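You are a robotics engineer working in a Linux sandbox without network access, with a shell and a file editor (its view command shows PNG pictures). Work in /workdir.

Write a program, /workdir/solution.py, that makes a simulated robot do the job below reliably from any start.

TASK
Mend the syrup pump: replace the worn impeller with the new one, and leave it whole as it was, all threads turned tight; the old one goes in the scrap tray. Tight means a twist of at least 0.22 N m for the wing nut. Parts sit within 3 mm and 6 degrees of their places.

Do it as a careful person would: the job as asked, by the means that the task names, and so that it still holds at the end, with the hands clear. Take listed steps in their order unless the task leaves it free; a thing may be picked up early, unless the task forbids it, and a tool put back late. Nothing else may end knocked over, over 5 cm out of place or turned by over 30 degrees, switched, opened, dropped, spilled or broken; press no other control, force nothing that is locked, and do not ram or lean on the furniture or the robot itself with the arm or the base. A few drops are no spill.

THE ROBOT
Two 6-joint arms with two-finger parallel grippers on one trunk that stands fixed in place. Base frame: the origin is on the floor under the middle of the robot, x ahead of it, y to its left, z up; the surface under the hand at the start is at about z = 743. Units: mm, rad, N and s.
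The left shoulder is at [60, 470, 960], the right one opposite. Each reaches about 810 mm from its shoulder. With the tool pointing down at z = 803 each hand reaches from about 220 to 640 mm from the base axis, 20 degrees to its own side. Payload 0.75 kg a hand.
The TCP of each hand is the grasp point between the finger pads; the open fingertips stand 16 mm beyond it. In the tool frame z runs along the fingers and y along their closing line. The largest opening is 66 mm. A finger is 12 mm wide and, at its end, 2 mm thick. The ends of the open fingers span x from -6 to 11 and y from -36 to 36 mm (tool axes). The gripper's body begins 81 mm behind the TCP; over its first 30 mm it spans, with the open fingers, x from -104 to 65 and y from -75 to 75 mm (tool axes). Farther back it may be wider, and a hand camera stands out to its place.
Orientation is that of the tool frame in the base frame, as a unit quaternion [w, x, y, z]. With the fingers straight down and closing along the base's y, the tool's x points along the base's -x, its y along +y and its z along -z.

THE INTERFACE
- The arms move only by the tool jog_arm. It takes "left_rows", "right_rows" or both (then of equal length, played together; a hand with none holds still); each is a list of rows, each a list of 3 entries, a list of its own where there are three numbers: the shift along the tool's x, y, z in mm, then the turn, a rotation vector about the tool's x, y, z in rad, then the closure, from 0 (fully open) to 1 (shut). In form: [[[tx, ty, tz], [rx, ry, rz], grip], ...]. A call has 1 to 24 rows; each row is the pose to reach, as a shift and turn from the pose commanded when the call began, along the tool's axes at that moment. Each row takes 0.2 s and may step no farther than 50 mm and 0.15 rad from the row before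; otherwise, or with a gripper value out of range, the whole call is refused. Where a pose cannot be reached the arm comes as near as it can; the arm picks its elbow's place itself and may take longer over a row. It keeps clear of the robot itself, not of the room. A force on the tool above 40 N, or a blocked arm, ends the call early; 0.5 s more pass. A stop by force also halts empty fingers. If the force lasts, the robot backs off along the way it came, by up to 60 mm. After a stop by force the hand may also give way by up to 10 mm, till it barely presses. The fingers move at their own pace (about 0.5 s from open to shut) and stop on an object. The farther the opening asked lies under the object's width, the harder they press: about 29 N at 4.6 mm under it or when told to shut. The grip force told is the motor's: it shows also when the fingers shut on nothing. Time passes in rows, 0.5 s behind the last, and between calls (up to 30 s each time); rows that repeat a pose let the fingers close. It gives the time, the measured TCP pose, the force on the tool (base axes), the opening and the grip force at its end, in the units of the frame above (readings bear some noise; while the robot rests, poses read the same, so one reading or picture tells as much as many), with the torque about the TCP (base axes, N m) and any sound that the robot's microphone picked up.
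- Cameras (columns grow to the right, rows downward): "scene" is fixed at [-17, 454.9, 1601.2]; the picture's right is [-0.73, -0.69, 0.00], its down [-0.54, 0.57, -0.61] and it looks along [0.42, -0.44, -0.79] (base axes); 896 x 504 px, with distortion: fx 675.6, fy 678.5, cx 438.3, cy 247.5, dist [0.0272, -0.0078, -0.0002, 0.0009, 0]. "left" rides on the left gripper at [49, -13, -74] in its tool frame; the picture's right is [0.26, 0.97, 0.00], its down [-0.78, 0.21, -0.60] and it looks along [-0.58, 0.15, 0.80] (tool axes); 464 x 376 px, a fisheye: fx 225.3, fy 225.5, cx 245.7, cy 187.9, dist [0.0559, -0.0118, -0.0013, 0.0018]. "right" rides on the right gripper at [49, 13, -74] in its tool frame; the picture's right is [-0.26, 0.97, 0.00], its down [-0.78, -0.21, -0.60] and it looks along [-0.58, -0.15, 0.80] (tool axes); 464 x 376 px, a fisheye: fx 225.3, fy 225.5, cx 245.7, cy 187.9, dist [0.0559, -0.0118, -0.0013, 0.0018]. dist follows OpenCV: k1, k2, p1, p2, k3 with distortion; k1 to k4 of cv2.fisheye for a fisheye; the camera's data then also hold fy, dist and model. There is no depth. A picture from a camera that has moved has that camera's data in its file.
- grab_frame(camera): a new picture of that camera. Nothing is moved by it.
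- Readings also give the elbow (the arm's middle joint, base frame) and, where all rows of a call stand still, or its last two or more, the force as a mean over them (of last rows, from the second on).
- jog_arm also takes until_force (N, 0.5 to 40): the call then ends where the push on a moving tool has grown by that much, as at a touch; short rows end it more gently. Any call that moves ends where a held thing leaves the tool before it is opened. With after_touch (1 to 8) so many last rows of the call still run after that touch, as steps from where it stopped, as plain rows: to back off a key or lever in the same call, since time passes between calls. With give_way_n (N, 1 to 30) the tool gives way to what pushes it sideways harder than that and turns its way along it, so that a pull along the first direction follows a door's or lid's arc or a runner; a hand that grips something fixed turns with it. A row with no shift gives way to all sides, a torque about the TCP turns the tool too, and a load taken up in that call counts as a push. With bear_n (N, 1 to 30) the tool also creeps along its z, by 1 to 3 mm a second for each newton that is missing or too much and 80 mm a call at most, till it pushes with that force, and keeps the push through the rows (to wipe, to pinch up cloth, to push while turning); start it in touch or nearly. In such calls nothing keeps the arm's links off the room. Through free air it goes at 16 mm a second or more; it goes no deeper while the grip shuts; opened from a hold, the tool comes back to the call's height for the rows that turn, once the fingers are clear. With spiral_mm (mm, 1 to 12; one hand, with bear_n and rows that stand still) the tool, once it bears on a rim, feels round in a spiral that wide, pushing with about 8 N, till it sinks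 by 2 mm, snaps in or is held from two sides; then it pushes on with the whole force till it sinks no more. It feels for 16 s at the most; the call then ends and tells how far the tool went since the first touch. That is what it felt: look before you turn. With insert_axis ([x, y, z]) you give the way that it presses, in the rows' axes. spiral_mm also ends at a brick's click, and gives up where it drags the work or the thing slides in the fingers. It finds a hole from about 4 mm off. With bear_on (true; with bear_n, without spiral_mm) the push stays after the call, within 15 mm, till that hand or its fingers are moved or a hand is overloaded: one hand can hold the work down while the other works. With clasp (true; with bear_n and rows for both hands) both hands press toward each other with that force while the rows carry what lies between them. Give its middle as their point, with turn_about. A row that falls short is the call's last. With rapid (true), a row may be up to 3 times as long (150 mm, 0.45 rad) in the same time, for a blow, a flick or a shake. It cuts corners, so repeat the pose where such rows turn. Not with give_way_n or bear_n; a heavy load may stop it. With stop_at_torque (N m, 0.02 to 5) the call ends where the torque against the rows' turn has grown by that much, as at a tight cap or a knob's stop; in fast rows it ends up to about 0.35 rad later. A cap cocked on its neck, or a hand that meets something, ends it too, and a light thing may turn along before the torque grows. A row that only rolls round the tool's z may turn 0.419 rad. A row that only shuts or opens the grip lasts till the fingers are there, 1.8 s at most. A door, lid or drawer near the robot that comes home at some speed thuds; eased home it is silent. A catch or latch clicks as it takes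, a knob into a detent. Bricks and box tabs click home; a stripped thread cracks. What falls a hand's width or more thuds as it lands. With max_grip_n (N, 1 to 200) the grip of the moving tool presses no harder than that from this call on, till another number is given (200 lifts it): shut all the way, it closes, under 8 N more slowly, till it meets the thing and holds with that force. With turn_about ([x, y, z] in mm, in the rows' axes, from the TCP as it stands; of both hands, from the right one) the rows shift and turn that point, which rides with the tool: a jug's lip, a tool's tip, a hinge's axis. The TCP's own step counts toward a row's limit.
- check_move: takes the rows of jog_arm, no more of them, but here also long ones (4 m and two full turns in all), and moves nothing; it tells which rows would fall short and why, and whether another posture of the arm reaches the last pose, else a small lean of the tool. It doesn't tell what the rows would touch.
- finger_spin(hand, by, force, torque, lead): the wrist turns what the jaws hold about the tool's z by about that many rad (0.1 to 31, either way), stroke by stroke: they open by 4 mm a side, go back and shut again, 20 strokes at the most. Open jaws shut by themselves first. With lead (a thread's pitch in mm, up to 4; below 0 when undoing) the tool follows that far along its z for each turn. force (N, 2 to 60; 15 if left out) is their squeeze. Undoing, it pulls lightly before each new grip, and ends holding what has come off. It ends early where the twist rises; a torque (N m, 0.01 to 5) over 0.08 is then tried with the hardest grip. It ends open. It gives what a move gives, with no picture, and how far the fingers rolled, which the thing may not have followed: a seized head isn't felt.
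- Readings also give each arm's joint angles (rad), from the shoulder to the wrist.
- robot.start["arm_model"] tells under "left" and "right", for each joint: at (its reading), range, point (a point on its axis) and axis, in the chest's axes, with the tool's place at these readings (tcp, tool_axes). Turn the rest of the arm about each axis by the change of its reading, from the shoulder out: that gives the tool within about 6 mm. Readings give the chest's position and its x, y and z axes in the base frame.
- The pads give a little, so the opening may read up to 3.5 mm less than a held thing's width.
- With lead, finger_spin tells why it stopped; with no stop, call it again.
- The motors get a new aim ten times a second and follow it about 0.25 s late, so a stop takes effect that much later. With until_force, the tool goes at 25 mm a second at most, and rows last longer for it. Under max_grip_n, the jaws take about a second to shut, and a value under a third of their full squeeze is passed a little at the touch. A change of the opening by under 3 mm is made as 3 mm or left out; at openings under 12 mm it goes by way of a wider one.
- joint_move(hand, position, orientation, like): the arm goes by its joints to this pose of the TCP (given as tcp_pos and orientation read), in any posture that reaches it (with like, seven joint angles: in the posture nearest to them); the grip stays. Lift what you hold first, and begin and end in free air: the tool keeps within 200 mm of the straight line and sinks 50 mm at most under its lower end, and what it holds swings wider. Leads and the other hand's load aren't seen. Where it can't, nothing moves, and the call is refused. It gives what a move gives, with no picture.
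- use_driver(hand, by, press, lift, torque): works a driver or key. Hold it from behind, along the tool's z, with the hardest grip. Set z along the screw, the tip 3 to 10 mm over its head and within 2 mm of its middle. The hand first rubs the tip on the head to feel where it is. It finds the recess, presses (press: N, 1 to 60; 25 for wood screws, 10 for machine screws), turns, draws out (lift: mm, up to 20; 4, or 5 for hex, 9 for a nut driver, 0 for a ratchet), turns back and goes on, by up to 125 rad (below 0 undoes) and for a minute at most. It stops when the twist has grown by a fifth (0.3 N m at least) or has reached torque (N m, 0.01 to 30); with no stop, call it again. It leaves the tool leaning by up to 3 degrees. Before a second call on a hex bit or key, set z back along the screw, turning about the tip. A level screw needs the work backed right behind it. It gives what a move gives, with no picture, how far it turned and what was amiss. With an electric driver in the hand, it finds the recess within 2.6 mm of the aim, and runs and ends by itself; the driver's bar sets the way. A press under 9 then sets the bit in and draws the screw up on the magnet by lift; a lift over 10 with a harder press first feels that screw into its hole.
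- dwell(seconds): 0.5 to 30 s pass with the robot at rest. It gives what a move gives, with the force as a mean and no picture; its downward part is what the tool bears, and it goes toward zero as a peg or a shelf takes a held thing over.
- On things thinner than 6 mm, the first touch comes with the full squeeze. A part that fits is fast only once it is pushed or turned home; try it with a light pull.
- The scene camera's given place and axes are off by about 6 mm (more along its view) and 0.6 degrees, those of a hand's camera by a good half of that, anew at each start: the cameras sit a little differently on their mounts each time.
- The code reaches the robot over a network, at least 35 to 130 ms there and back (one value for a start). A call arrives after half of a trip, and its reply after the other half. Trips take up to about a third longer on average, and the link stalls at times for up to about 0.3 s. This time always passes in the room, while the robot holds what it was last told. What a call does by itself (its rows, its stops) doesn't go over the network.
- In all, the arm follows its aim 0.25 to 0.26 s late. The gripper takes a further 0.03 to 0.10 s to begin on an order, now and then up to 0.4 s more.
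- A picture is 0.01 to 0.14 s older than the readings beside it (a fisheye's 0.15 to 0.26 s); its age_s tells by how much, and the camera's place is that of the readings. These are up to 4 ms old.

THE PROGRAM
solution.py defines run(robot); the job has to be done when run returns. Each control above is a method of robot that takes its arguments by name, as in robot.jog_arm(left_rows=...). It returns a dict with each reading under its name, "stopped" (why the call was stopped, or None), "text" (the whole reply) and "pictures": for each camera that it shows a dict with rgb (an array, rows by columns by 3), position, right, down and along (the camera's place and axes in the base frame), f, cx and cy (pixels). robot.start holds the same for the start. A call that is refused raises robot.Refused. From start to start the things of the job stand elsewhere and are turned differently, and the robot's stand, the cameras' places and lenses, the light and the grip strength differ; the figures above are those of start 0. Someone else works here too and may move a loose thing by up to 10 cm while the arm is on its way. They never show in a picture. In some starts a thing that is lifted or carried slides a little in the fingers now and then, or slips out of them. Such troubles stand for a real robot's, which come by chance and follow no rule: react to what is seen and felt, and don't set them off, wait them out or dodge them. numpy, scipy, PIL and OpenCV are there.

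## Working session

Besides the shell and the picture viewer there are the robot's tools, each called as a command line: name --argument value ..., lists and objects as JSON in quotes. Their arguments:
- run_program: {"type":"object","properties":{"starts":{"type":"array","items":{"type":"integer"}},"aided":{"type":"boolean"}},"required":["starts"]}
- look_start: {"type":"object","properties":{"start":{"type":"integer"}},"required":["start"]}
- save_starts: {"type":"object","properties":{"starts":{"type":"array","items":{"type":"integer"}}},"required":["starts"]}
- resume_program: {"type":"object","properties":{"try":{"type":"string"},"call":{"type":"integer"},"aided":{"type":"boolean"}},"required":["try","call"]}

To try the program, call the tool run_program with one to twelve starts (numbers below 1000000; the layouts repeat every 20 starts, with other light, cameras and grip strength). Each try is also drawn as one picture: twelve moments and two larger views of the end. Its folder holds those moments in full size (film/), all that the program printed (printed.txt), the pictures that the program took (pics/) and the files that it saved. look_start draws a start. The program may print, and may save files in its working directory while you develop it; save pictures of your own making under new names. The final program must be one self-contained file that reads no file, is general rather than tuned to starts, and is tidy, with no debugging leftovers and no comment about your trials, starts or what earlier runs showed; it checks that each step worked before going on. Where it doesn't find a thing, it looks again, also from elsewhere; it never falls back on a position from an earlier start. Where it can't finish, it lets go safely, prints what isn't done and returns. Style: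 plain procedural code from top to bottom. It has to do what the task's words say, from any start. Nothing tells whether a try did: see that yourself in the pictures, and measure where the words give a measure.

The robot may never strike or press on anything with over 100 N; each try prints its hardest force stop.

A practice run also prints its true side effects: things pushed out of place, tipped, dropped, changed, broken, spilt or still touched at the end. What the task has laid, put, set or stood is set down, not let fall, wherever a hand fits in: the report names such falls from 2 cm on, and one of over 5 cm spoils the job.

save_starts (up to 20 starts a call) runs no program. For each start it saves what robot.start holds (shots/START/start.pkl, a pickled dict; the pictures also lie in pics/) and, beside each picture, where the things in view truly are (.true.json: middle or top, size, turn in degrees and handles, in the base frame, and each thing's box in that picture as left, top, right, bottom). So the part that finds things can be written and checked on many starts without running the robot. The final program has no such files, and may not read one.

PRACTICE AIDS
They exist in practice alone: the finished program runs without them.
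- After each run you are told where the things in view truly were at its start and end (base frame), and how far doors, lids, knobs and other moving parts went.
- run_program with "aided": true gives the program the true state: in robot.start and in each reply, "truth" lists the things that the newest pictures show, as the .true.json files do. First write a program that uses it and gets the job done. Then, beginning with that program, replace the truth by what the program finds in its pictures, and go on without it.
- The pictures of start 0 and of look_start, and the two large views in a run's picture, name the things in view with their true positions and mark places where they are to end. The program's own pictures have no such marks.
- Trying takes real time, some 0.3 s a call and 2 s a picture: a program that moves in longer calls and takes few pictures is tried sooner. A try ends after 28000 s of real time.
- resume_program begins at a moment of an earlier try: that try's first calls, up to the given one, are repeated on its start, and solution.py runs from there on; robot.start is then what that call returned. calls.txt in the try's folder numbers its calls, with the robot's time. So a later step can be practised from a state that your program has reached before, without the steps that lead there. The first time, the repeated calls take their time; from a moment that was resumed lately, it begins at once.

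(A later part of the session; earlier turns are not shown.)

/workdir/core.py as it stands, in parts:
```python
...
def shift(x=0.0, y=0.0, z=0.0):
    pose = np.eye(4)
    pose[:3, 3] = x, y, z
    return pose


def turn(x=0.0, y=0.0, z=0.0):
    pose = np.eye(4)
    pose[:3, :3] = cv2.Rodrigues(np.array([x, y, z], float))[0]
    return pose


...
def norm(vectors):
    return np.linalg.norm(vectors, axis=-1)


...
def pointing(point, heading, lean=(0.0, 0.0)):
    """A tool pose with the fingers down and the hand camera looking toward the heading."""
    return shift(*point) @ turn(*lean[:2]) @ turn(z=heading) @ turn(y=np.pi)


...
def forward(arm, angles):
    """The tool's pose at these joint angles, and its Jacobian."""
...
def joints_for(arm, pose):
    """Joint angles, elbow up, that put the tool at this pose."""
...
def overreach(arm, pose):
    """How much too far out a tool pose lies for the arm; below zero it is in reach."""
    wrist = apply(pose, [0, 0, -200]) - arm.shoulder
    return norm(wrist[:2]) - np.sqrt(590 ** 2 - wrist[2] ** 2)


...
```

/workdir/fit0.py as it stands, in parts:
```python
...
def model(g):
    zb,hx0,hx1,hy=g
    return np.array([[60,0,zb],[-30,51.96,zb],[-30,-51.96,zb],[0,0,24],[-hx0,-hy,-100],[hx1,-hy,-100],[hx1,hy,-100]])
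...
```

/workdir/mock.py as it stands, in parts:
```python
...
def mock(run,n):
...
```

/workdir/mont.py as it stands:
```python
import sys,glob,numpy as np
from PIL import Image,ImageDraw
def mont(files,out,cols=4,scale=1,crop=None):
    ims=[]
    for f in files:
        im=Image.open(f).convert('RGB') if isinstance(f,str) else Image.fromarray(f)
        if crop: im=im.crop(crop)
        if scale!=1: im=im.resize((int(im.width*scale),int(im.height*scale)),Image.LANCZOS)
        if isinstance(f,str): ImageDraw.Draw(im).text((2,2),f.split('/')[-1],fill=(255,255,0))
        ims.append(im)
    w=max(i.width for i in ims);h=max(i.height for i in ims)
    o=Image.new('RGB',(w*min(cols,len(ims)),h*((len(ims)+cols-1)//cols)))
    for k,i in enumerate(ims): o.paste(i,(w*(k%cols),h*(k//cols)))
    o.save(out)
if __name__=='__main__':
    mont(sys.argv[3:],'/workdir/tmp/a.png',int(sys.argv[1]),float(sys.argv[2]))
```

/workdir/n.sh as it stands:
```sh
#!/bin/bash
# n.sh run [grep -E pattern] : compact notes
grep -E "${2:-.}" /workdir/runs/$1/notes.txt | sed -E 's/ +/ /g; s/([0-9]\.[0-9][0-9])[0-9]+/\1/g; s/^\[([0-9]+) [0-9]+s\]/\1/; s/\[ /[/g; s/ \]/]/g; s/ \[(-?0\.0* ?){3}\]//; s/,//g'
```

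```bash
cd /workdir && cat mock.py drops.py harness.py rs.sh edit.py; cat solution.py
```

```text
from dbg import *
import harness
def mock(run,n):
    job=harness.load(run,n)
    for p in job.parts: vars(p).setdefault('lay',None); vars(p).setdefault('dropped',False)
    def jog(job,arm,aims,**k):
        Q=np.array([joints_for(arm,a) for a in aims]); arm.aim=aims[-1]; q=Rotation.from_matrix(arm.aim[:3,:3]).as_quat()
        if Q[:,4].min()<.25 or abs(Q[:,5]).max()>3 or Q[:,1].max()>1.2: print('  !!',Q.min(0),Q.max(0))
        job.reading={**job.reading,arm.name+'_tcp_pos':arm.aim[:3,3],arm.name+'_orientation':q[[3,0,1,2]],arm.name+'_joint angles':np.insert(Q[-1],2,0),arm.name+'_grip_width':max(arm.width,15),arm.name+'_ft_force':[0,0,0]}
    core.jog=jog; core.look=lambda j,a:None; core.see_part=lambda *a:True; core.see_held=lambda *a:True; core.chart=lambda *a:0
    core.note=lambda *a:a[0] not in('settle','slide') and print(*a)
    def slide(job,arm,goal,*a,**k): core.move(job,arm,shift(z=18*bool(arm.load))@goal); return 1
    core.slide=slide
    for a in job.arms: a.drag*=0; accept_pose(job,a)
    return job
if __name__=='__main__':
  for xy,yaw in (((282,-588),0),((282,-588),3),((340,-255),2),((450,300),-2.5),((340,-255),None)):
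    job=mock('030_start29',776); nut=job.nuts[2]
    nut.pose=sized(standing([*xy,job.table,yaw or 0]),job.scale)@(NUT.tumbles[3] if yaw is not None else np.eye(4)); print('--',xy,yaw)
    try: pick_up(job,job.arms[1],nut)
    except Failed as e: print(e)
    print(tilt_of(rigid(nut.pose)))
"""dev: lets loads fall on purpose, to practise the recovery"""
import core,numpy as np,os,re
def install(plans):
    st=int(re.search(r'start(\d+)',os.getcwd())[1]); plan=list(plans[st]); travel=core.travel; ck=core.checkpoint; S={'k':-1}
    def checkpoint(job,name): S['k']=int(name.split()[0]); ck(job,name)
    def t(job,arm,goal):
        if arm.load and plan and plan[0][0]<=S['k']:
            k,frac,up=plan.pop(0); p=core.raised(arm,arm.goal,arm.goal[2,3]+up); core.move(job,arm,p)
            if frac: core.move(job,arm,core.shift(*(goal-p)[:2,3]*frac)@p)
            core.set_opening(job,arm,core.opening(job,arm)+9); core.move(job,arm,core.raised(arm,arm.goal,arm.goal[2,3]+25)); core.set_opening(job,arm,0)
            raise core.Stopped('DROPPED '+arm.load.name)
        travel(job,arm,goal)
    core.travel=t; core.checkpoint=checkpoint
def practise(job,part,n):
    from core import pick_up,travel,set_opening,move,raised,persist,put_aside,free_spot,shift,inv,place_at,Stopped
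    arm=job.arms[1] if part is job.new else core.arm_at(job,part)
    for k in range(n):
        S=[0]
        def step(job):
            pick_up(job,arm,part)
            if not S[0]:
                S[0]=1; travel(job,arm,shift(z=130)@place_at(job,arm,free_spot(job,arm,part))@core.turn(.45*(k%2),.3)@inv(part.held))
                set_opening(job,arm,50); set_opening(job,arm,0); raise Stopped('DROPPED')
        core.checkpoint(job,'%d drop'%(20+k))
        if persist(job,step): print('lost at',k); return
    put_aside(job,arm); print('all',n)
def trial(w,nuts,n=4):
    st=int(re.search(r'start(\d+)',os.getcwd())[1])
    def work(job):
        for name,step,*a in core.list_steps(job)[:3+(st in nuts)]: core.persist(job,step,*a)
        practise(job,job.nuts[0] if st in nuts else job.new,n)
    core.work=work; core.run(w)
"""dev wrapper: logs calls, notes, overlays and checkpoints"""
import os; os.environ['OMP_NUM_THREADS']='1'; os.environ['OPENBLAS_NUM_THREADS']='1'
import pickle,time,copy,traceback,numpy as np,cv2
import core,dbg
from PIL import Image
np.set_printoptions(precision=3,suppress=True,linewidth=220)
SH=lambda:{k:v for k,v in vars(core).items() if k.isupper() and hasattr(v,'edges')}
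class P(pickle.Pickler):
    def persistent_id(s,o): return next((k for k,v in SH().items() if v is o),None) if isinstance(o,core.SimpleNamespace) else None
class U(pickle.Unpickler):
    def persistent_load(s,k): return SH()[k]
def load(run,n): return U(open('/workdir/runs/%s/ck_%d.pkl'%(run,n),'rb')).load()
class Wrap:
    def __init__(s,robot,n0=0):
        s.r=robot; s.start=robot.start; s.Refused=robot.Refused; s.log=[('start',{},robot.start)]; s.n=n0; s.t=0
        s.f=open('notes.txt','w'); os.makedirs('ov',exist_ok=True); s.k=0
        core.note=s.note; core.show=s.show; core.checkpoint=s.checkpoint
    def __getattr__(s,n):
        def f(**k):
            try: r=getattr(s.r,n)(**k)
            except s.Refused as e: s.note('REFUSED',n,e); raise
            s.n+=1; s.t=r.get('time_s',s.t); s.log.append((n,k,{a:b for a,b in r.items() if a!='pictures'}))
            extra={a:b for a,b in r.items() if b and not a.startswith(('left_','right_','chest')) and a not in('text','time_s','truth','pictures','taken') and 'joints allow' not in a and 'stops so far' not in a}
            if extra: s.note('  >>',n,extra)
            return r
        return f
    def note(s,*a):
        print('[%d %.0fs]'%(s.n,s.t),*[('%.3f'%x if isinstance(x,(float,np.floating)) else x) for x in a],file=s.f,flush=True)
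    def show(s,view,bodies,tag=''):
        s.k+=1; d={k:v for k,v in vars(view).items() if k in('camera','fisheye','cast','lens','focal','centre','tool','width','read','joints')}
        d['png']=cv2.imencode('.png',view.rgb.astype(np.uint8))[1]
        name=lambda sh:[k for k,v in vars(core).items() if v is sh][0]
        d['bodies']=[(name(sh),p) for sh,p in bodies]; d['blockers']=[(name(sh),p) for sh,p in view.blockers]; d['truth']=s.log[-1][2].get('truth')
        pickle.dump(d,open('ov/%04d_%03d%s.pkl'%(s.n,s.k,tag),'wb'))
    def checkpoint(s,job,name):
        r=job.robot; job.robot=None
        for v in job.sightings:
            for k in ('rgb','dx','dy','light','gold','blue','red','brown','blockers'): vars(v).pop(k,None)
        P(open('ck_%d.pkl'%s.n,'wb')).dump(job); job.robot=r; s.note('CHECKPOINT',name)
    def resume(s,run,n):
        job=load(run,n); job.robot=s; s.n=n; return job
    def close(s): pickle.dump(s.log,open('log.pkl','wb'))
def go(robot,fn):
    w=Wrap(robot)
    try: fn(w)
    except Exception as e: print('EXC',repr(e)[:200]); w.note(traceback.format_exc())
    finally: w.close()
#!/bin/bash
# rs.sh run step : write a solution.py that resumes at the checkpoint of that step; no args: whole job
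cd /workdir; python build.py; python lint.py
if [ -z "$1" ]; then cp dev_solution.py solution.py; exit; fi
n=$(grep "CHECKPOINT $2 " runs/$1/notes.txt | sed -E 's/^\[([0-9]+).*/\1/')
cat > solution.py <<F
import sys; sys.path.insert(0,'/workdir')
import harness,core
def run(robot): harness.go(robot,lambda w:core.work(w.resume('$1',$n),$2))
F
echo call $n
def sub(f,a,b):
    f='/workdir/src/'+f+'.py'; s=open(f).read(); assert s.count(a)==1,(f,a,s.count(a)); open(f,'w').write(s.replace(a,b))
def cut(f,a,b,new):
    f='/workdir/src/'+f+'.py'; s=open(f).read(); i=s.index(a); j=s.index(b,i+1) if b else len(s); open(f,'w').write(s[:i]+new+s[j:])
def put(new,after=None):
    """replace functions by name, or insert after a function"""
    import re,glob
    for body in re.split(r'\n\n\n(?=def )',new.strip('\n')):
        name=re.match(r'def (\w+)',body)[1]; done=False
        for n,keep in ((name,False),(after,True)):
            for f in sorted(glob.glob('/workdir/src/*.py')):
                s=open(f).read(); m=n and not done and re.search(r'^def %s\(.*?\n\n\n'%n,s,re.S|re.M)
                if m: open(f,'w').write(s[:m.end() if keep else m.start()]+body+'\n\n\n'+s[m.end():]); done=True
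        assert done,name; after=name
def drop(*names):
    import re,glob
    for f in glob.glob('/workdir/src/*.py'):
        s=open(f).read()
        for n in names: s=re.sub(r'^def %s\(.*?\n\n\n'%n,'',s,1,re.S|re.M)
        open(f,'w').write(s)
import sys; sys.path.insert(0,'/workdir')
import harness,drops
def run(robot): harness.go(robot,lambda w:drops.trial(w,(22,31,35,40),3))
```

```bash
cd /workdir && cat src/c_vision.py src/e_calibrate.py
```

```text
# ---------------------------------------------------------------- reading pictures

def make_view(picture, cast=None):
    """A picture with its lens, its gradients and how gold, brown, blue and red each pixel is."""
    fisheye = picture.get("model") == "fisheye"
    dist = list(picture.get("dist", [0.0] * 5))
    u, _, v = np.linalg.svd(np.c_[picture["right"], picture["down"], picture["along"]])
    camera = shift(*picture["position"])
    camera[:3, :3] = u @ v
    rgb = picture["rgb"].astype(np.float32)
    lab = cv2.GaussianBlur(cv2.cvtColor(rgb / 255, cv2.COLOR_RGB2Lab), (0, 0), 0.7)
    dx, dy = cv2.Sobel(lab, -1, 1, 0) / 8, cv2.Sobel(lab, -1, 0, 1) / 8
    level = np.log(cv2.GaussianBlur(rgb, (0, 0), 0.6) + 12)
    if cast is None:
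        chroma = (level - level[..., 1:2])[lab[..., 0] > np.median(lab[..., 0])]
        cast = np.median(chroma[np.ptp(chroma, axis=1) < 0.4], axis=0)
    r, g, b = np.moveaxis(level - cast, 2, 0)
    return SimpleNamespace(
        rgb=rgb, camera=camera, fisheye=fisheye, cast=cast, dx=dx, dy=dy, light=lab[..., 0], blockers=[],
        lens=[*(dist[3::-1] if fisheye else [dist[4], dist[1], dist[0]]), 1.0],
        focal=np.array([picture["f"], picture.get("fy", picture["f"])]),
        centre=np.array([picture["cx"], picture["cy"]]),
        grain=max(0.9, 2.2 * float(np.median(norm(dx)))),
        gold=ramp(g - b, 0.15, 0.4) * ramp(r - g, -0.12, 0.0) * ramp(g - b - 0.7 * (r - g), -0.05, 0.1),
        brown=ramp(r - b, 0.25, 0.45),
        blue=ramp(b - r, 0.2, 0.45),
        red=ramp(r - g, 0.35, 0.6) * ramp(0.7 * (r - g) - (g - b), -0.05, 0.1))


def ramp(values, low, high):
    return np.clip((values - low) / (high - low), 0, 1)


def hidden(view, points, bodies):
    """Which points lie outside the picture or behind one of the (shape, pose) bodies."""
    pixels = project(view, apply(inv(view.camera), points))
    lost = (pixels < 2).any(1) | (pixels > np.array(view.light.shape[::-1]) - 3).any(1)
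    if view.fisheye:
        lost |= norm(pixels - view.centre) > 1.1 * view.focal[0]
    for shape, pose in [*bodies, *view.blockers]:
        eye = apply(inv(pose), view.camera[:3, 3])
        sight = (apply(inv(pose), points) - eye).astype(np.float32)
        for faces in shape.planes:
            rest = np.flatnonzero(~lost)
            rate = sight[rest] @ faces[:, :3].T.astype(np.float32) + 1e-6
            cut = -(faces[:, :3] @ eye + faces[:, 3] + 0.15).astype(np.float32) / rate
            enter = np.where(rate < 0, cut, 0).max(1, initial=0)
            lost[rest] = enter < np.where(rate > 0, cut, 1).min(1, initial=1)
    return lost


def clearance(free):
    """For each cell of a map, the distance to the nearest that isn't free."""
    return CELL * cv2.distanceTransform(np.pad(free, 1).astype(np.uint8), cv2.DIST_L2, 5)[1:-1, 1:-1]


def bare(view):
    """How surely each pixel shows a bare stretch of table or board."""
    level = np.log(cv2.GaussianBlur(view.rgb, (0, 0), 1.2) + 20)
    contrast = cv2.morphologyEx(level, cv2.MORPH_GRADIENT, np.ones((4, 4), np.uint8)).max(2)
    return (1 - ramp(contrast, 0.08, 0.16)) * (1 - view.red) * (1 - view.gold)


def outline(view, shape, pose, others=()):
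    """The edge samples of a shape that show in the view."""
    edges = shape.edges
    sight = apply(inv(pose), view.camera[:3, 3]) - edges[:, :3]
    first, second = (edges[:, 6:9] * sight).sum(1) > 0, (edges[:, 9:] * sight).sum(1) > 0
    sharp = (edges[:, 6:9] * edges[:, 9:]).sum(1) < 0.5
    edges = edges[(first != second) | (first & sharp)]
    return edges[~hidden(view, apply(pose, edges[:, :3]), [(shape, pose), *others])]


def nearest_edges(view, edges, pose, reach):
    """For each sample: the normal in the picture, the best edge along it and whether there is one."""
    local = inv(view.camera) @ pose
    pixels = project(view, apply(local, edges[:, :3]))
    along = unit(project(view, apply(local, edges[:, :3] + 0.1 * edges[:, 3:6])) - pixels)
    normal = along[:, ::-1] * [-1, 1]
    steps = np.arange(-reach - 0.5, reach + 0.6, 0.5)
    line = pixels[:, None] + normal[:, None] * steps[:, None]
    dx, dy = sample(view.dx, line), sample(view.dy, line)
    across = cv2.blur(norm(dx * normal[:, None, :1] + dy * normal[:, None, 1:]), (3, 1))
    askew = norm(dx * along[:, None, :1] + dy * along[:, None, 1:])[:, 1:-1]
    before, here, after = across[:, :-2], across[:, 1:-1], across[:, 2:]
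    peak = (here > before) & (here >= after) & (here > view.grain) & (askew < 0.6 * here)
    merit = peak * np.sqrt(here) * np.exp(-(steps[1:-1] / reach) ** 2)
    offset = steps[1:-1] + 0.25 * (after - before) / np.maximum(2 * here - before - after, 1e-6)
    best = offset[np.arange(len(edges)), merit.argmax(1)]
    return normal, pixels + normal * best[:, None], merit.max(1) > 0


def fit_outline(view, sights, spread, reaches, start=None, noise=1.2):
    """Fit parameters, zero give or take spread, so that outlines lie on the picture's edges.

    sights holds (edge samples, function from parameters to their pose) pairs.
    Gives the parameters, the share of samples that lie on an edge, and their information.
    """
    spread = np.asarray(spread, float)
    x = np.zeros(len(spread)) if start is None else np.array(start, float)
    sights = [(edges, pose_at) for edges, pose_at in sights if len(edges)]
    if sum(len(edges) for edges, _ in sights) < 12:
        return x, 0.0, np.zeros((len(x), len(x)))
    to_camera = inv(view.camera)

    def pixels(y):
        return np.vstack([project(view, apply(to_camera @ pose_at(y), e[:, :3])) for e, pose_at in sights])

    for reach in reaches:
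        matches = [nearest_edges(view, edges, pose_at(x), reach) for edges, pose_at in sights]
        normal, goal, found = (np.concatenate(column) for column in zip(*matches))
        now = pixels(x)
        miss = ((now - goal) * normal).sum(1)
        slope = np.stack([((pixels(x + d) - now) * normal).sum(1) for d in np.diag(spread / 100)], 1) * 100
        step = np.zeros(len(x))
        for _ in range(4):
            weight = found / (1 + ((miss + slope @ step) * 3 / reach) ** 2) ** 2 / noise ** 2
            info = slope.T @ (slope * weight[:, None])
            step = -np.linalg.solve(info + np.eye(len(x)), slope.T @ (weight * miss) + x / spread)
        x = x + step * spread
    share = np.mean(found * np.exp(-((miss + slope @ step) / 0.9) ** 2))
    return x, share, info / np.outer(spread, spread)


def fit_shape(view, shape, pose, spread, reaches=(4, 3, 2, 2), others=(), tries=1):
    """Refine a shape's pose from a few starts. Gives the pose, the share on edges and the information."""
    random = np.random.default_rng(0)
    sights = [(outline(view, shape, pose, others), lambda x: pose @ to_pose(x))]
    starts = [random.normal(0, 0.8, 6) * spread * (k > 0) for k in range(tries)]
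    x = max((fit_outline(view, sights, spread, reaches, s) for s in starts), key=lambda fit: fit[1])[0]
    sights = [(outline(view, shape, pose @ to_pose(x), others), sights[0][1])]
    x, share, info = fit_outline(view, sights, spread, (2, 2, 1.5), x)
    return pose @ to_pose(x), share, info


def pump_merit(view, places, scale=1.0):
    """How well the picture's colours match the shut pump at each (x, y, z, yaw) place."""
    cos, sin = np.cos(places[:, 3:]), np.sin(places[:, 3:])

    def colour(image, points):
        x, y, z = np.asarray(points, float).T * scale
        world = places[:, None, :3] + np.stack([cos * x - sin * y, sin * x + cos * y, 0 * cos + z], -1)
        return sample(image, project(view, apply(inv(view.camera), world))).mean(1)

    size = 8 * view.focal[0] / norm(view.camera[:3, 3] - places[:, :3].mean(0))
    gold = np.sqrt(cv2.GaussianBlur(view.gold, (0, 0), size))
    blue = cv2.GaussianBlur(view.blue, (0, 0), size / 2)
    nuts = np.array([colour(gold, [apply(stud, [0, 0, 11])]) for stud in STUDS])
    disc = lathe([(34, 0)], 9)
    return (nuts.mean(0) + nuts.min(0) - colour(gold, disc) - colour(blue, disc)
            + 0.5 * colour(blue, grid([95, 120, 145], [-15, 15], [-65]))
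            - 0.3 * colour(blue, [(130, -62, -73), (130, 62, -73), (205, 0, -73)]))


def edge_merit(view, edges, poses, blur):
    """How well the picture's edges match these edge samples at each pose."""
    if not len(edges):
        return np.zeros(len(poses))
    edges = edges[::len(edges) // 90 + 1].astype(np.float32)
    local = (inv(view.camera) @ poses).astype(np.float32).transpose(0, 2, 1)
    points = edges[:, :3] @ local[:, :3, :3] + local[:, 3:, :3]
    pixels = project(view, points)
    along = unit(project(view, points + edges[:, 3:6] @ local[:, :3, :3]) - pixels)
    xx, yy, xy = ((a * b).sum(2) for a, b in ((view.dx, view.dx), (view.dy, view.dy), (view.dx, view.dy)))
    field = np.dstack([yy - xx, -2 * xy]) / (xx + yy + 3 * view.grain ** 2)[..., None]
    seen = sample(cv2.GaussianBlur(field, (0, 0), blur), pixels)
    u, v = along[..., 0], along[..., 1]
    return (seen[..., 0] * (u * u - v * v) + seen[..., 1] * 2 * u * v).mean(1)


def search_shape(view, shape, poses, spread, others=()):
    """Fit a shape, starting from the likeliest of many poses. Gives the pose and the share on edges."""
    merit = edge_merit(view, outline(view, shape, poses[len(poses) // 2], others), poses, 1.3)
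    fits = [fit_shape(view, shape, poses[k], spread, others=others, tries=2)
            for k in np.argsort(-merit)[[0, 1, 3, 6, 10]]]
    return max(fits, key=lambda fit: fit[1])[:2]


# ---------------------------------------------------------------- looking and calibrating

def finger_poses(width):
    return [np.diag([1.0, side, 1.0, 1.0]) @ shift(y=width / 2) for side in (1, -1)]


def look(job, arm):
    """A new view from the arm's camera, placed where that camera truly is."""
    picture = call(job, "grab_frame", camera=arm.name)["pictures"][arm.name]
    view = make_view(picture, arm.cast)
    view.arm, view.joints, view.width = arm, read_joints(job, arm), opening(job, arm)
    view.read = view.camera @ inv(arm.given_mount)
    place_view(view)
    return view


def place_view(view):
    arm = view.arm
    view.tool = joint_error(arm, view.joints, arm.offsets) @ view.read
    view.camera = view.tool @ arm.mount
    view.blockers = [(FINGER_BULK, view.tool @ pose) for pose in finger_poses(view.width - 1)]


def carried(view):
    """What the hand holds, as a list of bodies that hide part of the view."""
    load = view.arm.load
    return [(load.shape, view.tool @ load.held)] if load else []


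def calibrate_mount(job, arm):
    """Find how the camera sits on the hand, from the outline of the fingers."""
    spread = np.array([3, 3, 4, 0.005, 0.005, 0.005])
    random = np.random.default_rng(0)
    total, weighted, good = np.diag(spread ** -2.0), np.zeros(6), 0
    for width in (30, 66, 40, 55, 20, 66):
        set_opening(job, arm, width)
        view = look(job, arm)
        view.camera, view.blockers = arm.given_mount, []
        sights = []
        for pose in finger_poses(view.width):
            edges = outline(view, FINGER, pose)
            tip = edges[:, 2] > 15
            edges = edges[(edges[:, 2] > -22) & (tip | ((edges[:, 0] > 0) == (abs(edges[:, 4]) > 0.2)))]
            sights.append((edges, lambda x, pose=pose: view.camera @ to_pose(x) @ inv(view.camera) @ pose))
        x, share, info = max((fit_outline(view, sights, spread, (20, 12, 8, 4, 2, 2), random.normal(0, spread), 0.5)
                              for _ in range(15)), key=lambda fit: fit[1])
        note("mount", arm.name, x, share)
        if share > 0.55:
            total, weighted, good = total + info, weighted + (info + np.diag(spread ** -2.0)) @ x, good + 1
        if good == 2:
            arm.mount = arm.given_mount @ inv(to_pose(np.linalg.solve(total, weighted)))
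            return
    raise Failed("the %s camera doesn't show its fingers" % arm.name)


def adjust(job):
    """Solve for the pump's pose and scale and the arms' joint offsets over all sightings."""
    spread = np.radians([1.5, 0.5, 0.5, 3, 3, 3])
    slack = np.diag([0.5, 0.5, 0.5, 0.003, 0.003, 0.003]) ** 2
    roots = [np.linalg.cholesky(inv(inv(v.info + np.eye(6) * 1e-3) + slack)).T for v in job.sightings]

    def misses(x):
        found = [x[5:11] / spread, x[11:] / spread, [(x[4] - 1) / 0.04]]
        for view, root in zip(job.sightings, roots):
            offsets = x[5:11] if view.arm is job.arms[0] else x[11:]
            camera = joint_error(view.arm, view.joints, offsets) @ view.read @ view.arm.mount
            seen = view.pump.copy()
            seen[:3, 3] *= x[4]
            found.append(root @ to_six(inv(standing(x)) @ camera @ seen))
        return np.concatenate(found)

    start = np.r_[job.pump[:3, 3], yaw_of(job.pump), job.scale, job.arms[0].offsets, job.arms[1].offsets]
    x = least_squares(misses, start, loss="soft_l1", x_scale=np.r_[5, 5, 5, [0.02] * 14], max_nfev=25).x
    job.scale, job.pump = x[4], sized(standing(x), x[4])
    for arm, offsets in zip(job.arms, (x[5:11], x[11:])):
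        arm.offsets = arm.calibration = offsets
    job.table = x[2] + TABLE_Z * x[4]


def sight_pump(job, arm, rough):
    """Look at the shut pump and add what is seen to the calibration."""
    view = look(job, arm)
    guess = job.pump
    if rough:
        near = np.arange(-48, 49, 4)
        places = grid(near, near, [-24, -12, 0, 12, 24], np.arange(-0.2, 0.21, 0.05))
        places += np.r_[guess[:3, 3], yaw_of(guess)]
        guess = sized(standing(places[pump_merit(view, places, job.scale).argmax()]), job.scale)
    spread = np.array([2, 2, 6, 0.05, 0.05, 0.03]) if rough else np.array([3, 3, 3, 0.015, 0.015, 0.015])
    pose, share, view.info = fit_shape(view, SHUT_PUMP, guess, spread, (8, 6, 4, 3, 2), tries=30 if rough else 10)
    note("sight", arm.name, share, to_six(inv(job.pump) @ pose))
    show(view, [(SHUT_PUMP, pose)])
    if share < 0.38:
        return False
    view.pump = sized(inv(view.camera) @ pose, 1 / job.scale)
    view.pump[:3, 3] /= job.scale
    job.sightings.append(view)
    adjust(job)
    if arm.cast is None:
        arm.cast = grey_of(view, pose)
    return True


def grey_of(view, pump):
    """The camera's colour cast, from the bare metal of the cover."""
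    pixels = project(view, apply(inv(view.camera) @ pump, lathe([(30, 0), (36, 0), (8, 24)])))
    level = np.log(sample(view.rgb, pixels[None])[0] + 12)
    level = level[level.max(1) <= max(np.log(250), np.percentile(level.max(1), 20))]
    return np.median(level - level[:, 1:2], axis=0)


def viewpoint(arm, point, height, back, twist=0.0):
    """A tool pose above a point and short of it, from which the hand camera sees it."""
    heading = bearing(arm, point) + twist
    way = np.array([np.cos(heading), np.sin(heading), 0])
    stand = raised(arm, pointing(point - back * way, heading), point[2] + height)[:3, 3]
    ahead = point - stand + 30 * way
    return pointing(stand, np.arctan2(ahead[1], ahead[0]))


def measure_drag(job, arm):
    """Work shoulder and elbow up and down to see how far their commands must lead them."""
    angles, nudge, leads = joints_for(arm, arm.aim), np.array([0, 0.01, 0.005, 0, 0, 0]), []
    for steps in ((-2, -4, -5, -6, -7, -7, -7), (-5, -3, -2, -1, 0, 0, 0)):
        jog(job, arm, [forward(arm, angles + k * nudge)[0] for k in steps])
        leads.append(angles + steps[-1] * nudge - read_joints(job, arm))
    arm.drag = np.clip((leads[1] - leads[0]) * [0, 0.4, 0.25, 0, 0, 0], 0, 0.025) / stretch(arm, arm.aim[:3, 3])
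    note("drag", arm.name, 1000 * leads[0], 1000 * leads[1])


def calibrate(job, arm):
    """Circle the shut pump to learn where it stands and how the arm's readings are off."""
    travel(job, arm, viewpoint(arm, job.pump[:3, 3], 130, 40))
    measure_drag(job, arm)
    calibrate_mount(job, arm)
    seen = sight_pump(job, arm, True)
    for height, back, twist in ((100, 30, 1.2), (65, 20, 0.5), (60, 110, 0), (100, 30, -1.2), (65, 20, -0.4),
                                (150, 0, 0), (90, 60, 0.8), (90, 60, -0.8)):
        move(job, arm, viewpoint(arm, job.pump[:3, 3], height if seen else 140, back, twist), rest=3)
        seen += sight_pump(job, arm, seen < 2)
        if seen == 6:
            break
    if seen < 4:
        raise Failed("the %s camera doesn't find the pump" % arm.name)


def anchor(job, arm, others=()):
    """Look at the pump and let the play in the arm's joints, or a slide of the pump, explain what is seen."""
    view = look(job, arm)
    random = np.random.default_rng(0)
    others = [*others, *carried(view)]

    def slid(x):
        return job.pump @ standing([x[6], x[7], 0, x[8]])

    def pump_at(x):
        camera = joint_error(arm, view.joints, arm.calibration + x[:6]) @ view.read @ arm.mount
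        return view.camera @ inv(camera) @ slid(x)

    start, best = np.r_[arm.offsets - arm.calibration, 0, 0, 0], 0.0
    for loose, tries in ((0.05, 5), (3.0, 20)):
        if loose > 1:
            near = np.arange(-30, 31, 1.5)
            places = job.pump @ to_poses(grid(near, near, [0], [0], [0], np.arange(-0.3, 0.31, 0.025)))
            pose, share = search_shape(view, job.shape, places, [1, 1, 1, 0.005, 0.005, 0.015], others)
            if share > max(best + 0.1, 0.42):
                job.pump = sized(standing([*pose[:2, 3], job.pump[2, 3], yaw_of(pose)]), job.scale)
        sights = [(outline(view, job.shape, job.pump, others), pump_at)]
        spread = np.array([0.003, 0.003, 0.004, 0.008, 0.008, 0.025, loose, loose, loose / 100])
        starts = [start + random.normal(0, spread) * (k > 0) for k in range(tries)]
        x, share, _ = max((fit_outline(view, sights, spread, (6, 4, 3, 2, 1.5), s) for s in starts),
                          key=lambda fit: fit[1])
        note("anchor", share, (1000 * x[:6]).round(), x[6:])
        best = max(best, share)
        if share > 0.42:
            job.pump, arm.offsets = slid(x), arm.calibration + x[:6]
            before = view.tool
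            place_view(view)
            arm.goal = view.tool @ inv(before) @ arm.goal
            return view
    show(view, [(job.shape, job.pump)])
    if best < 0.3:
        raise Failed("the pump doesn't show where it stood")
    return view


def start_job(robot):
    job = SimpleNamespace(robot=robot, reading=robot.start, sightings=[], scale=1.0, shape=SHUT_PUMP,
                          ground=np.zeros((*CELLS.shape[:2], 3), np.float32))
    job.arms = [make_arm(job, name) for name in SIDE]
    places = grid(np.arange(180, 600, 8), np.arange(-450, 450, 8), [845], np.arange(0, 6.28, 0.14))
    merit = sum(pump_merit(make_view(p), places) for p in robot.start["pictures"].values())
    job.pump = standing(places[merit.argmax()])
    return job
```

```bash
cd /workdir && cat dbg.py s.sh q.py endpic.py; nproc; ls runs | tail -20
```

```text
import os; os.environ['OMP_NUM_THREADS']='1'; os.environ['OPENBLAS_NUM_THREADS']='1'
import pickle,time,glob,sys
from core import *
from mont import mont
from truth import truth
np.set_printoptions(precision=2,suppress=True,linewidth=200)
def draw(view,bodies,k=3,box=None,gamma=1,others=()):
    im=cv2.resize((255*(view.rgb/255)**gamma).astype(np.uint8),None,fx=k,fy=k,interpolation=cv2.INTER_CUBIC)
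    for i,(shape,pose) in enumerate(bodies):
        e=outline(view,shape,pose,[b for j,b in enumerate(bodies) if j!=i]+list(others))
        if not len(e): continue
        uv=project(view,apply(inv(view.camera)@pose,e[:,:3])); n,q,ok=nearest_edges(view,e,pose,2)
        for u,o,qq in zip(uv,ok,q): cv2.circle(im,tuple((((u+.5)*k-.5)*16).astype(int)),14,(0,255,0) if o and norm(u-qq)<.7 else (255,0,0),-1,cv2.LINE_AA,4)
    if box is not None:
        box=[max(0,int(b)) for b in box]; im=im[box[1]*k:box[3]*k,box[0]*k:box[2]*k]
    return im
def world(st):
    t=truth(st); s=(t['syrup pump'][0]['size'][0]+t['syrup pump'][0]['size'][1])/(160+227); c=np.mean([n['centre'] for n in t['wing nut']],0)
    return shift(c[0],c[1],t['syrup pump'][0]['foot_top_z'][0]+104*s)@turn(z=np.radians(t['syrup pump'][0]['yaw']+90)),s
import core
def loadov(f):
    d=pickle.load(open(f,'rb')); C=d['camera']; L=d['lens']
    v=make_view(dict(rgb=cv2.imdecode(d['png'],1),position=C[:3,3],right=C[:3,0],down=C[:3,1],along=C[:3,2],model='fisheye' if d['fisheye'] else 'radial',dist=L[3::-1] if d['fisheye'] else [L[2],L[1],0,0,L[0]],f=d['focal'][0],fy=d['focal'][1],cx=d['centre'][0],cy=d['centre'][1]),d['cast'])
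    v.blockers=[(getattr(core,n),p) for n,p in d['blockers']]; v.bodies=[(getattr(core,n),p) for n,p in d['bodies']]; v.names=[n for n,p in d['bodies']]
    for k in ('tool','width','read','joints','truth'): setattr(v,k,d.get(k))
    return v
def ov(run,calls=None,k=2,box=(90,0,400,230),cols=3,raw=False,gamma=1):
    fs=sorted(glob.glob(f'/workdir/runs/{run}/ov/*.pkl')); ims=[]
    for f in fs:
        if calls is None or int(os.path.basename(f)[:4]) in calls:
            v=loadov(f); im=draw(v,[] if raw else v.bodies,k,box,gamma).copy(); cv2.putText(im,os.path.basename(f)[:-4],(3,14),0,.5,(255,255,0),1); ims.append(im)
    mont(ims,'/workdir/tmp/a.png',cols)
def rectify(v,pose,xr,yr,k=12,gamma=.7,gs=5):
    X,Y=np.meshgrid(np.arange(xr[0],xr[1],1/k),np.arange(yr[1],yr[0],-1/k)); P=np.stack([X,Y,0*X],-1)
    im=(255*(cv2.remap(v.rgb,project(v,apply(inv(v.camera)@pose,P)).astype(np.float32),None,cv2.INTER_CUBIC).clip(0,255)/255)**gamma).astype(np.uint8)
    for x in range(int(np.ceil(xr[0]/gs))*gs,int(xr[1])+1,gs):
        for y in range(int(np.ceil(yr[0]/gs))*gs,int(yr[1])+1,gs): cv2.circle(im,(int((x-xr[0])*k),int((yr[1]-y)*k)),2 if x and y else 3,(0,255,255) if x and y else (255,0,255),-1)
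    return im
def at(run,c,i=0): return loadov(sorted(glob.glob('/workdir/runs/%s/ov/%04d*'%(run,c)))[i])
#!/bin/bash
# s.sh run : step summary;  s.sh run a b [exclude regex] : notes between calls
cd /workdir; r=$(basename $(ls -d runs/$1* | tail -1))
if [ -z "$2" ]; then
for d in runs/$1*; do r=$(basename $d); echo "== $r: $(grep CHECKPOINT $d/notes.txt | sed -E 's/^\[([0-9]+) .*CHECKPOINT ([0-9]+).*/\2@\1/' | xargs) short:$(grep -c 'out of reach app' $d/notes.txt)"
./n.sh $r "TROUBLE|>>|Error|File|REFUSED" | grep -v "out of reach app\|torque grew" | cut -c1-150 | head -12; done
else ./n.sh $r | awk -v a=$2 -v b=$3 '$1>=a && $1<=b' | grep -vE "${4:-XXX}" | cut -c1-125; fi
"""q.py RUNPREFIX: quality digest"""
import re,sys,glob,numpy as np
for d in sorted(glob.glob('/workdir/runs/%s*'%sys.argv[1])):
    N=[(int(m[1]),m[2]) for l in open(d+'/notes.txt') if (m:=re.match(r'\[(\d+) \d+s\] (.*)',l))]
    f=lambda s:[float(x) for x in re.findall(r'-?\d+\.?\d*',s)]
    o=[]
    for k,g in [('sight',lambda v:v[0]),('anchor',lambda v:v[0]),('nut',lambda v:v[1]),('held',lambda v:v[0]),('see ',lambda v:max(v[:2])),('seat',lambda v:v[0])]:
        S=sorted((g(f(s)),n) for n,s in N if s.startswith(k))
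        if S: o.append('%s %s~%.2f'%(k.strip(),' '.join('%.2f@%d'%x for x in S[:2]),S[len(S)//2][0]))
    print(d[14:],'; '.join(o))
    print('  seat z',[f(s)[3] for n,s in N if s.startswith('seat')],'tray',[f(s)[0] for n,s in N if s.startswith('in tray')],'true',[(n,np.round(f(s)[:3],1).tolist(),s[-5:].strip()[0]) for n,s in N if s.startswith('true')],'finds',[n for n,s in N if s.startswith('find')])
    T=[(n,f(s)[1],next((f(t)[4] for m,t in N[i:] if t.startswith('nut')),None)) for i,(n,s) in enumerate(N) if s.startswith('slow') and f(s)[1]>=.45]
    H=[(n,np.round(f(s)[1:7],2).tolist()) for n,s in N if s.startswith('held') and (np.linalg.norm(f(s)[1:4])>3 or np.linalg.norm(f(s)[4:6])>.08)]
    print('  tight',T,'slid',H,'pump slid',[(n,f(s)[7:]) for n,s in N if s.startswith('anchor') and f(s)[0]>.42 and np.linalg.norm(f(s)[7:9])>1])
"""last hand pictures of runs"""
import sys,glob,cv2,numpy as np
from mont import mont
ims=[]
for d in sorted(x for p in sys.argv[1:] for x in glob.glob('/workdir/runs/%s*'%p)):
    f=sorted(glob.glob(d+'/pics/*.png'))[-1]; im=cv2.imread(f)[0:300,70:420,::-1].copy(); cv2.putText(im,d.split('/')[-1],(3,14),0,.5,(255,255,0),1); ims.append(im)
mont(ims,'/workdir/tmp/a.png',min(len(ims),4))
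2
029_start34
029_start38
030_start22
030_start29
030_start31
030_start32
030_start35
030_start36
030_start40
030_start46
030_start48
030_start50
030_start53
030_start57
031_start22
031_start31
031_start35
031_start40
031_start46
031_start48
```

```bash
cd /workdir && ls -la runs/031_start22 | head -20; for d in runs/031*; do echo $d $(wc -l < $d/notes.txt) $(cat $d/printed.txt 2>/dev/null | head -3); done; ./s.sh 031 | grep -v ">>" | cut -c1-170; ps aux | grep -i python | head; ls -la solution.py core.py src/
```

```text
total 3908
drwxr-xr-x  5 agent agent    4096 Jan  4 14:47 .
drwxr-xr-x 59 agent agent    4096 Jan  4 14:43 ..
-rw-r--r--  1 agent agent    1824 Jan  1  1970 calls.txt
drwxr-xr-x  2 agent agent    4096 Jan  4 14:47 film
-rw-r--r--  1 agent agent 1238499 Jan  1  1970 film.png
-rw-r--r--  1 agent agent 2719241 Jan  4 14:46 log.pkl
-rw-r--r--  1 agent agent    5540 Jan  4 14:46 notes.txt
drwxr-xr-x  2 agent agent    4096 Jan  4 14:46 ov
drwxr-xr-x  2 agent agent    4096 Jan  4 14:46 pics
-rw-r--r--  1 agent agent      84 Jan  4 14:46 printed.txt
-rw-r--r--  1 agent agent     137 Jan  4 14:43 solution.py
runs/031_start22 96 EXC TypeError('slice indices must be integers or None or have an __index__ method')
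runs/031_start31 119 EXC TypeError('slice indices must be integers or None or have an __index__ method')
runs/031_start35 127 EXC TypeError('slice indices must be integers or None or have an __index__ method')
runs/031_start40 110 EXC TypeError('slice indices must be integers or None or have an __index__ method')
runs/031_start46 63 EXC ValueError('matmul: Input operand 1 does not have enough dimensions (has 0, gufunc core with signature (n?,k),(k,m?)->(n?,m?) requires 1)')
runs/031_start48 61 EXC ValueError('matmul: Input operand 1 does not have enough dimensions (has 0, gufunc core with signature (n?,k),(k,m?)->(n?,m?) requires 1)')
== 031_start22:  short:0
 File "/workdir/harness.py" line 45 in go
 File "solution.py" line 3 in <lambda>
 File "/workdir/drops.py" line 32 in trial
 File "/workdir/core.py" line 1750 in run
 File "/workdir/drops.py" line 30 in work
 File "/workdir/core.py" line 1703 in persist
 File "/workdir/core.py" line 1427 in take_off_nut
 File "/workdir/core.py" line 1280 in put_aside
 File "/workdir/core.py" line 1255 in carry_over
 File "/workdir/core.py" line 1247 in place_at
TypeError: slice indices must be integers or None or have an __index__ method
== 031_start31:  short:0
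 File "/workdir/harness.py" line 45 in go
 File "solution.py" line 3 in <lambda>
 File "/workdir/drops.py" line 32 in trial
 File "/workdir/core.py" line 1750 in run
 File "/workdir/drops.py" line 30 in work
 File "/workdir/core.py" line 1703 in persist
 File "/workdir/core.py" line 1427 in take_off_nut
 File "/workdir/core.py" line 1280 in put_aside
 File "/workdir/core.py" line 1255 in carry_over
 File "/workdir/core.py" line 1247 in place_at
TypeError: slice indices must be integers or None or have an __index__ method
== 031_start35:  short:0
 File "/workdir/harness.py" line 45 in go
 File "solution.py" line 3 in <lambda>
 File "/workdir/drops.py" line 32 in trial
 File "/workdir/core.py" line 1750 in run
 File "/workdir/drops.py" line 30 in work
 File "/workdir/core.py" line 1703 in persist
 File "/workdir/core.py" line 1427 in take_off_nut
 File "/workdir/core.py" line 1280 in put_aside
 File "/workdir/core.py" line 1255 in carry_over
 File "/workdir/core.py" line 1247 in place_at
TypeError: slice indices must be integers or None or have an __index__ method
== 031_start40:  short:0
 File "/workdir/harness.py" line 45 in go
 File "solution.py" line 3 in <lambda>
 File "/workdir/drops.py" line 32 in trial
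 File "/workdir/core.py" line 1750 in run
 File "/workdir/drops.py" line 30 in work
 File "/workdir/core.py" line 1703 in persist
 File "/workdir/core.py" line 1427 in take_off_nut
 File "/workdir/core.py" line 1280 in put_aside
 File "/workdir/core.py" line 1255 in carry_over
 File "/workdir/core.py" line 1247 in place_at
TypeError: slice indices must be integers or None or have an __index__ method
== 031_start46: 20@53 short:0
 File "/workdir/harness.py" line 45 in go
 File "solution.py" line 3 in <lambda>
 File "/workdir/drops.py" line 32 in trial
 File "/workdir/core.py" line 1750 in run
 File "/workdir/drops.py" line 31 in work
 File "/workdir/drops.py" line 25 in practise
 File "/workdir/core.py" line 1703 in persist
 File "/workdir/drops.py" line 20 in step
 File "/workdir/core.py" line 1194 in pick_up
 File "/workdir/core.py" line 900 in over_seat
ValueError: matmul: Input operand 1 does not have enough dimensions (has 0 gufunc core with signature (n?k)(km?)->(n?m?) requires 1)
== 031_start48: 20@49 short:0
 File "/workdir/harness.py" line 45 in go
 File "solution.py" line 3 in <lambda>
 File "/workdir/drops.py" line 32 in trial
 File "/workdir/core.py" line 1750 in run
 File "/workdir/drops.py" line 31 in work
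 File "/workdir/drops.py" line 25 in practise
 File "/workdir/core.py" line 1703 in persist
 File "/workdir/drops.py" line 20 in step
 File "/workdir/core.py" line 1194 in pick_up
 File "/workdir/core.py" line 900 in over_seat
ValueError: matmul: Input operand 1 does not have enough dimensions (has 0 gufunc core with signature (n?k)(km?)->(n?m?) requires 1)
agent     7431  0.0  0.0   4320  2792 ?        S    14:50   0:00 grep -i python
-rw-r--r-- 1 agent agent 78577 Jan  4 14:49 core.py
-rw-r--r-- 1 agent agent   137 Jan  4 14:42 solution.py

src/:
total 104
drwxr-xr-x 2 agent agent  4096 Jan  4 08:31 .
drwxr-xr-x 9 agent agent  4096 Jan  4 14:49 ..
-rw-r--r-- 1 agent agent  3161 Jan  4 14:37 a_geometry.py
-rw-r--r-- 1 agent agent  5316 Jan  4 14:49 b_shapes.py
-rw-r--r-- 1 agent agent  9480 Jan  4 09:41 c_vision.py
-rw-r--r-- 1 agent agent 11895 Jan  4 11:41 d_motion.py
-rw-r--r-- 1 agent agent  9248 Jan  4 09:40 e_calibrate.py
-rw-r--r-- 1 agent agent 21938 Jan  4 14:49 f_work.py
-rw-r--r-- 1 agent agent  6832 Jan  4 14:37 g_nuts.py
-rw-r--r-- 1 agent agent 10623 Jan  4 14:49 h_job.py
-rw-r--r-- 1 agent agent    84 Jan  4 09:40 z_debug.py
```

```bash
cd /workdir; cat > t9.py <<'E'
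from mock import *
job=mock('030_start29',776); arm=job.arms[1]; nut=job.nuts[2]
print(job.pump[:3,3],job.table,arm.shoulder, [np.round(arm.model['range'][j],2).tolist() for j in JOINTS])
for lean in (0.9,-0.66):
  for st in (300,380,460,520):
    print('lean',lean,'stretch',st)
    for tw in (0,.4,.8,1.2,1.6,2.0,2.4,2.8):
        p=pointing([60+st,-470,job.table+12],tw)@turn(y=-lean)@shift(0,0,-15.5)
        q=joints_for(arm,p); print('   ',tw,q, round(norm(gap(forward(arm,q)[0],p)),1),round(overreach(arm,p)))
E
python t9.py
```

```text
[ 338.991 -133.579  844.911] 738.7429116057173 [  59.712 -469.924  959.9  ] [[-3.05, 3.05], [-1.82, 1.22], [0.03, 3.11], [-3.05, 3.05], [-1.83, 2.2], [-3.05, 3.05]]
lean 0.9 stretch 300
    0 [ 0.     0.614  2.831 -0.    -1.202 -0.001] 0.0 -454
    0.4 [-0.288 -0.128  2.906  0.8    0.3   -1.183] 193.7 -426
    0.8 [-0.584  0.551  2.552  1.726  0.893 -3.094] 0.0 -366
    1.2 [-0.581  0.589  2.317  1.192  0.968 -2.861] 0.0 -299
    1.6 [-0.504  0.659  2.078  0.835  1.142 -2.761] 0.0 -236
    2.0 [-0.392  0.739  1.86   0.581  1.332 -2.772] 0.0 -184
    2.4 [-0.262  0.81   1.683  0.371  1.495 -2.859] 0.0 -145
    2.8 [-0.122  0.858  1.569  0.171  1.602 -2.999] 0.0 -122
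lean 0.9 stretch 380
    0 [ 0.     0.55   2.577 -0.    -0.885 -0.001] 0.0 -374
    0.4 [-0.222  0.218  2.543  0.8    0.295 -1.176] 169.4 -351
    0.8 [-0.431  0.592  2.305  1.708  0.841 -2.831] 0.0 -296
    1.2 [-0.457  0.669  2.05   1.185  1.001 -2.636] 0.0 -229
    1.6 [-0.412  0.773  1.772  0.847  1.237 -2.576] 0.0 -165
    2.0 [-0.328  0.888  1.499  0.608  1.486 -2.619] 0.0 -109
    2.4 [-0.222  0.995  1.256  0.403  1.708 -2.742] 0.0 -68
    2.8 [-0.104  1.074  1.083  0.193  1.865 -2.936] 0.0 -43
lean 0.9 stretch 460
    0 [ 0.     0.594  2.296 -0.    -0.648 -0.001] 0.0 -294
    0.4 [-0.212  0.615  2.221  2.326  0.666 -2.858] 0.0 -273
    0.8 [-0.339  0.68   2.018  1.611  0.792 -2.563] 0.0 -222
    1.2 [-0.375  0.789  1.733  1.136  1.042 -2.405] 0.0 -156
    1.6 [-0.347  0.934  1.393  0.842  1.352 -2.377] 0.0 -90
    2.0 [-0.281  1.111  1.002  0.64   1.687 -2.43 ] 0.0 -33
    2.4 [-0.192  1.366  0.468  0.486  2.075 -2.529] 0.0 11
    2.8 [-0.091  1.347  0.304  0.168  2.187 -2.91 ] 52.8 37
lean 0.9 stretch 520
    0 [ 0.     0.664  2.066 -0.    -0.487 -0.001] 0.0 -234
    0.4 [-0.178  0.691  1.988  2.196  0.556 -2.662] 0.0 -214
    0.8 [-0.291  0.774  1.771  1.498  0.771 -2.345] 0.0 -165
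    1.2 [-0.329  0.91   1.447  1.081  1.089 -2.221] 0.0 -100
    1.6 [-0.31   1.109  1.007  0.836  1.471 -2.198] 0.0 -34
    2.0 [-0.254  1.515  0.159  0.723  2.015 -2.129] 9.8 25
    2.4 [-0.175  1.227  0.244  0.329  1.88  -2.688] 157.3 70
    2.8 [-0.09   1.544  0.2    0.     2.349 -3.093] 116.5 97
lean -0.66 stretch 300
    0 [ 0.     0.703  1.74   0.     1.36  -0.001] 0.0 -156
    0.4 [ 0.122  0.688  1.774 -0.175  1.326 -0.18 ] 0.0 -164
    0.8 [ 0.237  0.645  1.871 -0.355  1.228 -0.339] 0.0 -185
    1.2 [ 0.34   0.582  2.018 -0.555  1.081 -0.459] 0.0 -219
    1.6 [ 0.419  0.509  2.198 -0.807  0.905 -0.519] 0.0 -264
    2.0 [ 0.455  0.438  2.392 -1.174  0.728 -0.479] 0.0 -316
    2.4 [ 0.414  0.384  2.577 -1.75   0.607 -0.294] 0.0 -367
    2.8 [ 0.2    0.179  2.731 -0.66   0.072 -2.161] 135.5 -407
lean -0.66 stretch 380
    0 [ 0.     0.899  1.313  0.     1.591 -0.001] 0.0 -76
    0.4 [ 0.102  0.877  1.36  -0.181  1.544 -0.234] 0.0 -84
    0.8 [ 0.198  0.816  1.491 -0.36   1.415 -0.44 ] 0.0 -107
    1.2 [ 0.28   0.731  1.677 -0.545  1.227 -0.602] 0.0 -143
    1.6 [ 0.338  0.636  1.892 -0.767  1.003 -0.71 ] 0.0 -190
    2.0 [ 0.354  0.544  2.11  -1.078  0.768 -0.738] 0.0 -242
    2.4 [ 0.306  0.469  2.305 -1.576  0.56  -0.627] 0.0 -292
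    2.8 [ 0.121  0.317  2.393 -0.659  0.162 -2.165] 83.5 -329
lean -0.66 stretch 460
    0 [ 0.     1.242  0.599  0.     1.962 -0.001] 0.0 4
    0.4 [ 0.089  1.184  0.716 -0.198  1.872 -0.31 ] 0.0 -4
    0.8 [ 0.17   1.064  0.964 -0.372  1.667 -0.561] 0.0 -28
    1.2 [ 0.238  0.93   1.246 -0.535  1.409 -0.754] 0.0 -66
    1.6 [ 0.282  0.8    1.526 -0.718  1.127 -0.897] 0.0 -114
    2.0 [ 0.288  0.683  1.785 -0.96   0.836 -0.986] 0.0 -166
    2.4 [ 0.241  0.59   2.    -1.333  0.553 -0.98 ] 0.0 -215
    2.8 [ 0.131  0.531  2.142 -2.011  0.314 -0.729] 0.0 -250
lean -0.66 stretch 520
    0 [ 0.     1.183  0.247  0.     1.856 -0.001] 148.5 64
    0.4 [ 0.082  1.162  0.307 -0.17   1.805 -0.274] 146.4 55
    0.8 [ 0.154  1.207  0.437 -0.362  1.809 -0.622] 70.2 31
    1.2 [ 0.214  1.167  0.752 -0.538  1.62  -0.904] 0.0 -7
    1.6 [ 0.251  0.963  1.177 -0.682  1.253 -1.046] 0.0 -56
    2.0 [ 0.253  0.813  1.497 -0.869  0.913 -1.168] 0.0 -108
    2.4 [ 0.208  0.702  1.741 -1.132  0.584 -1.25 ] 0.0 -157
    2.8 [ 0.112  0.635  1.894 -1.563  0.272 -1.213] 0.0 -190
```

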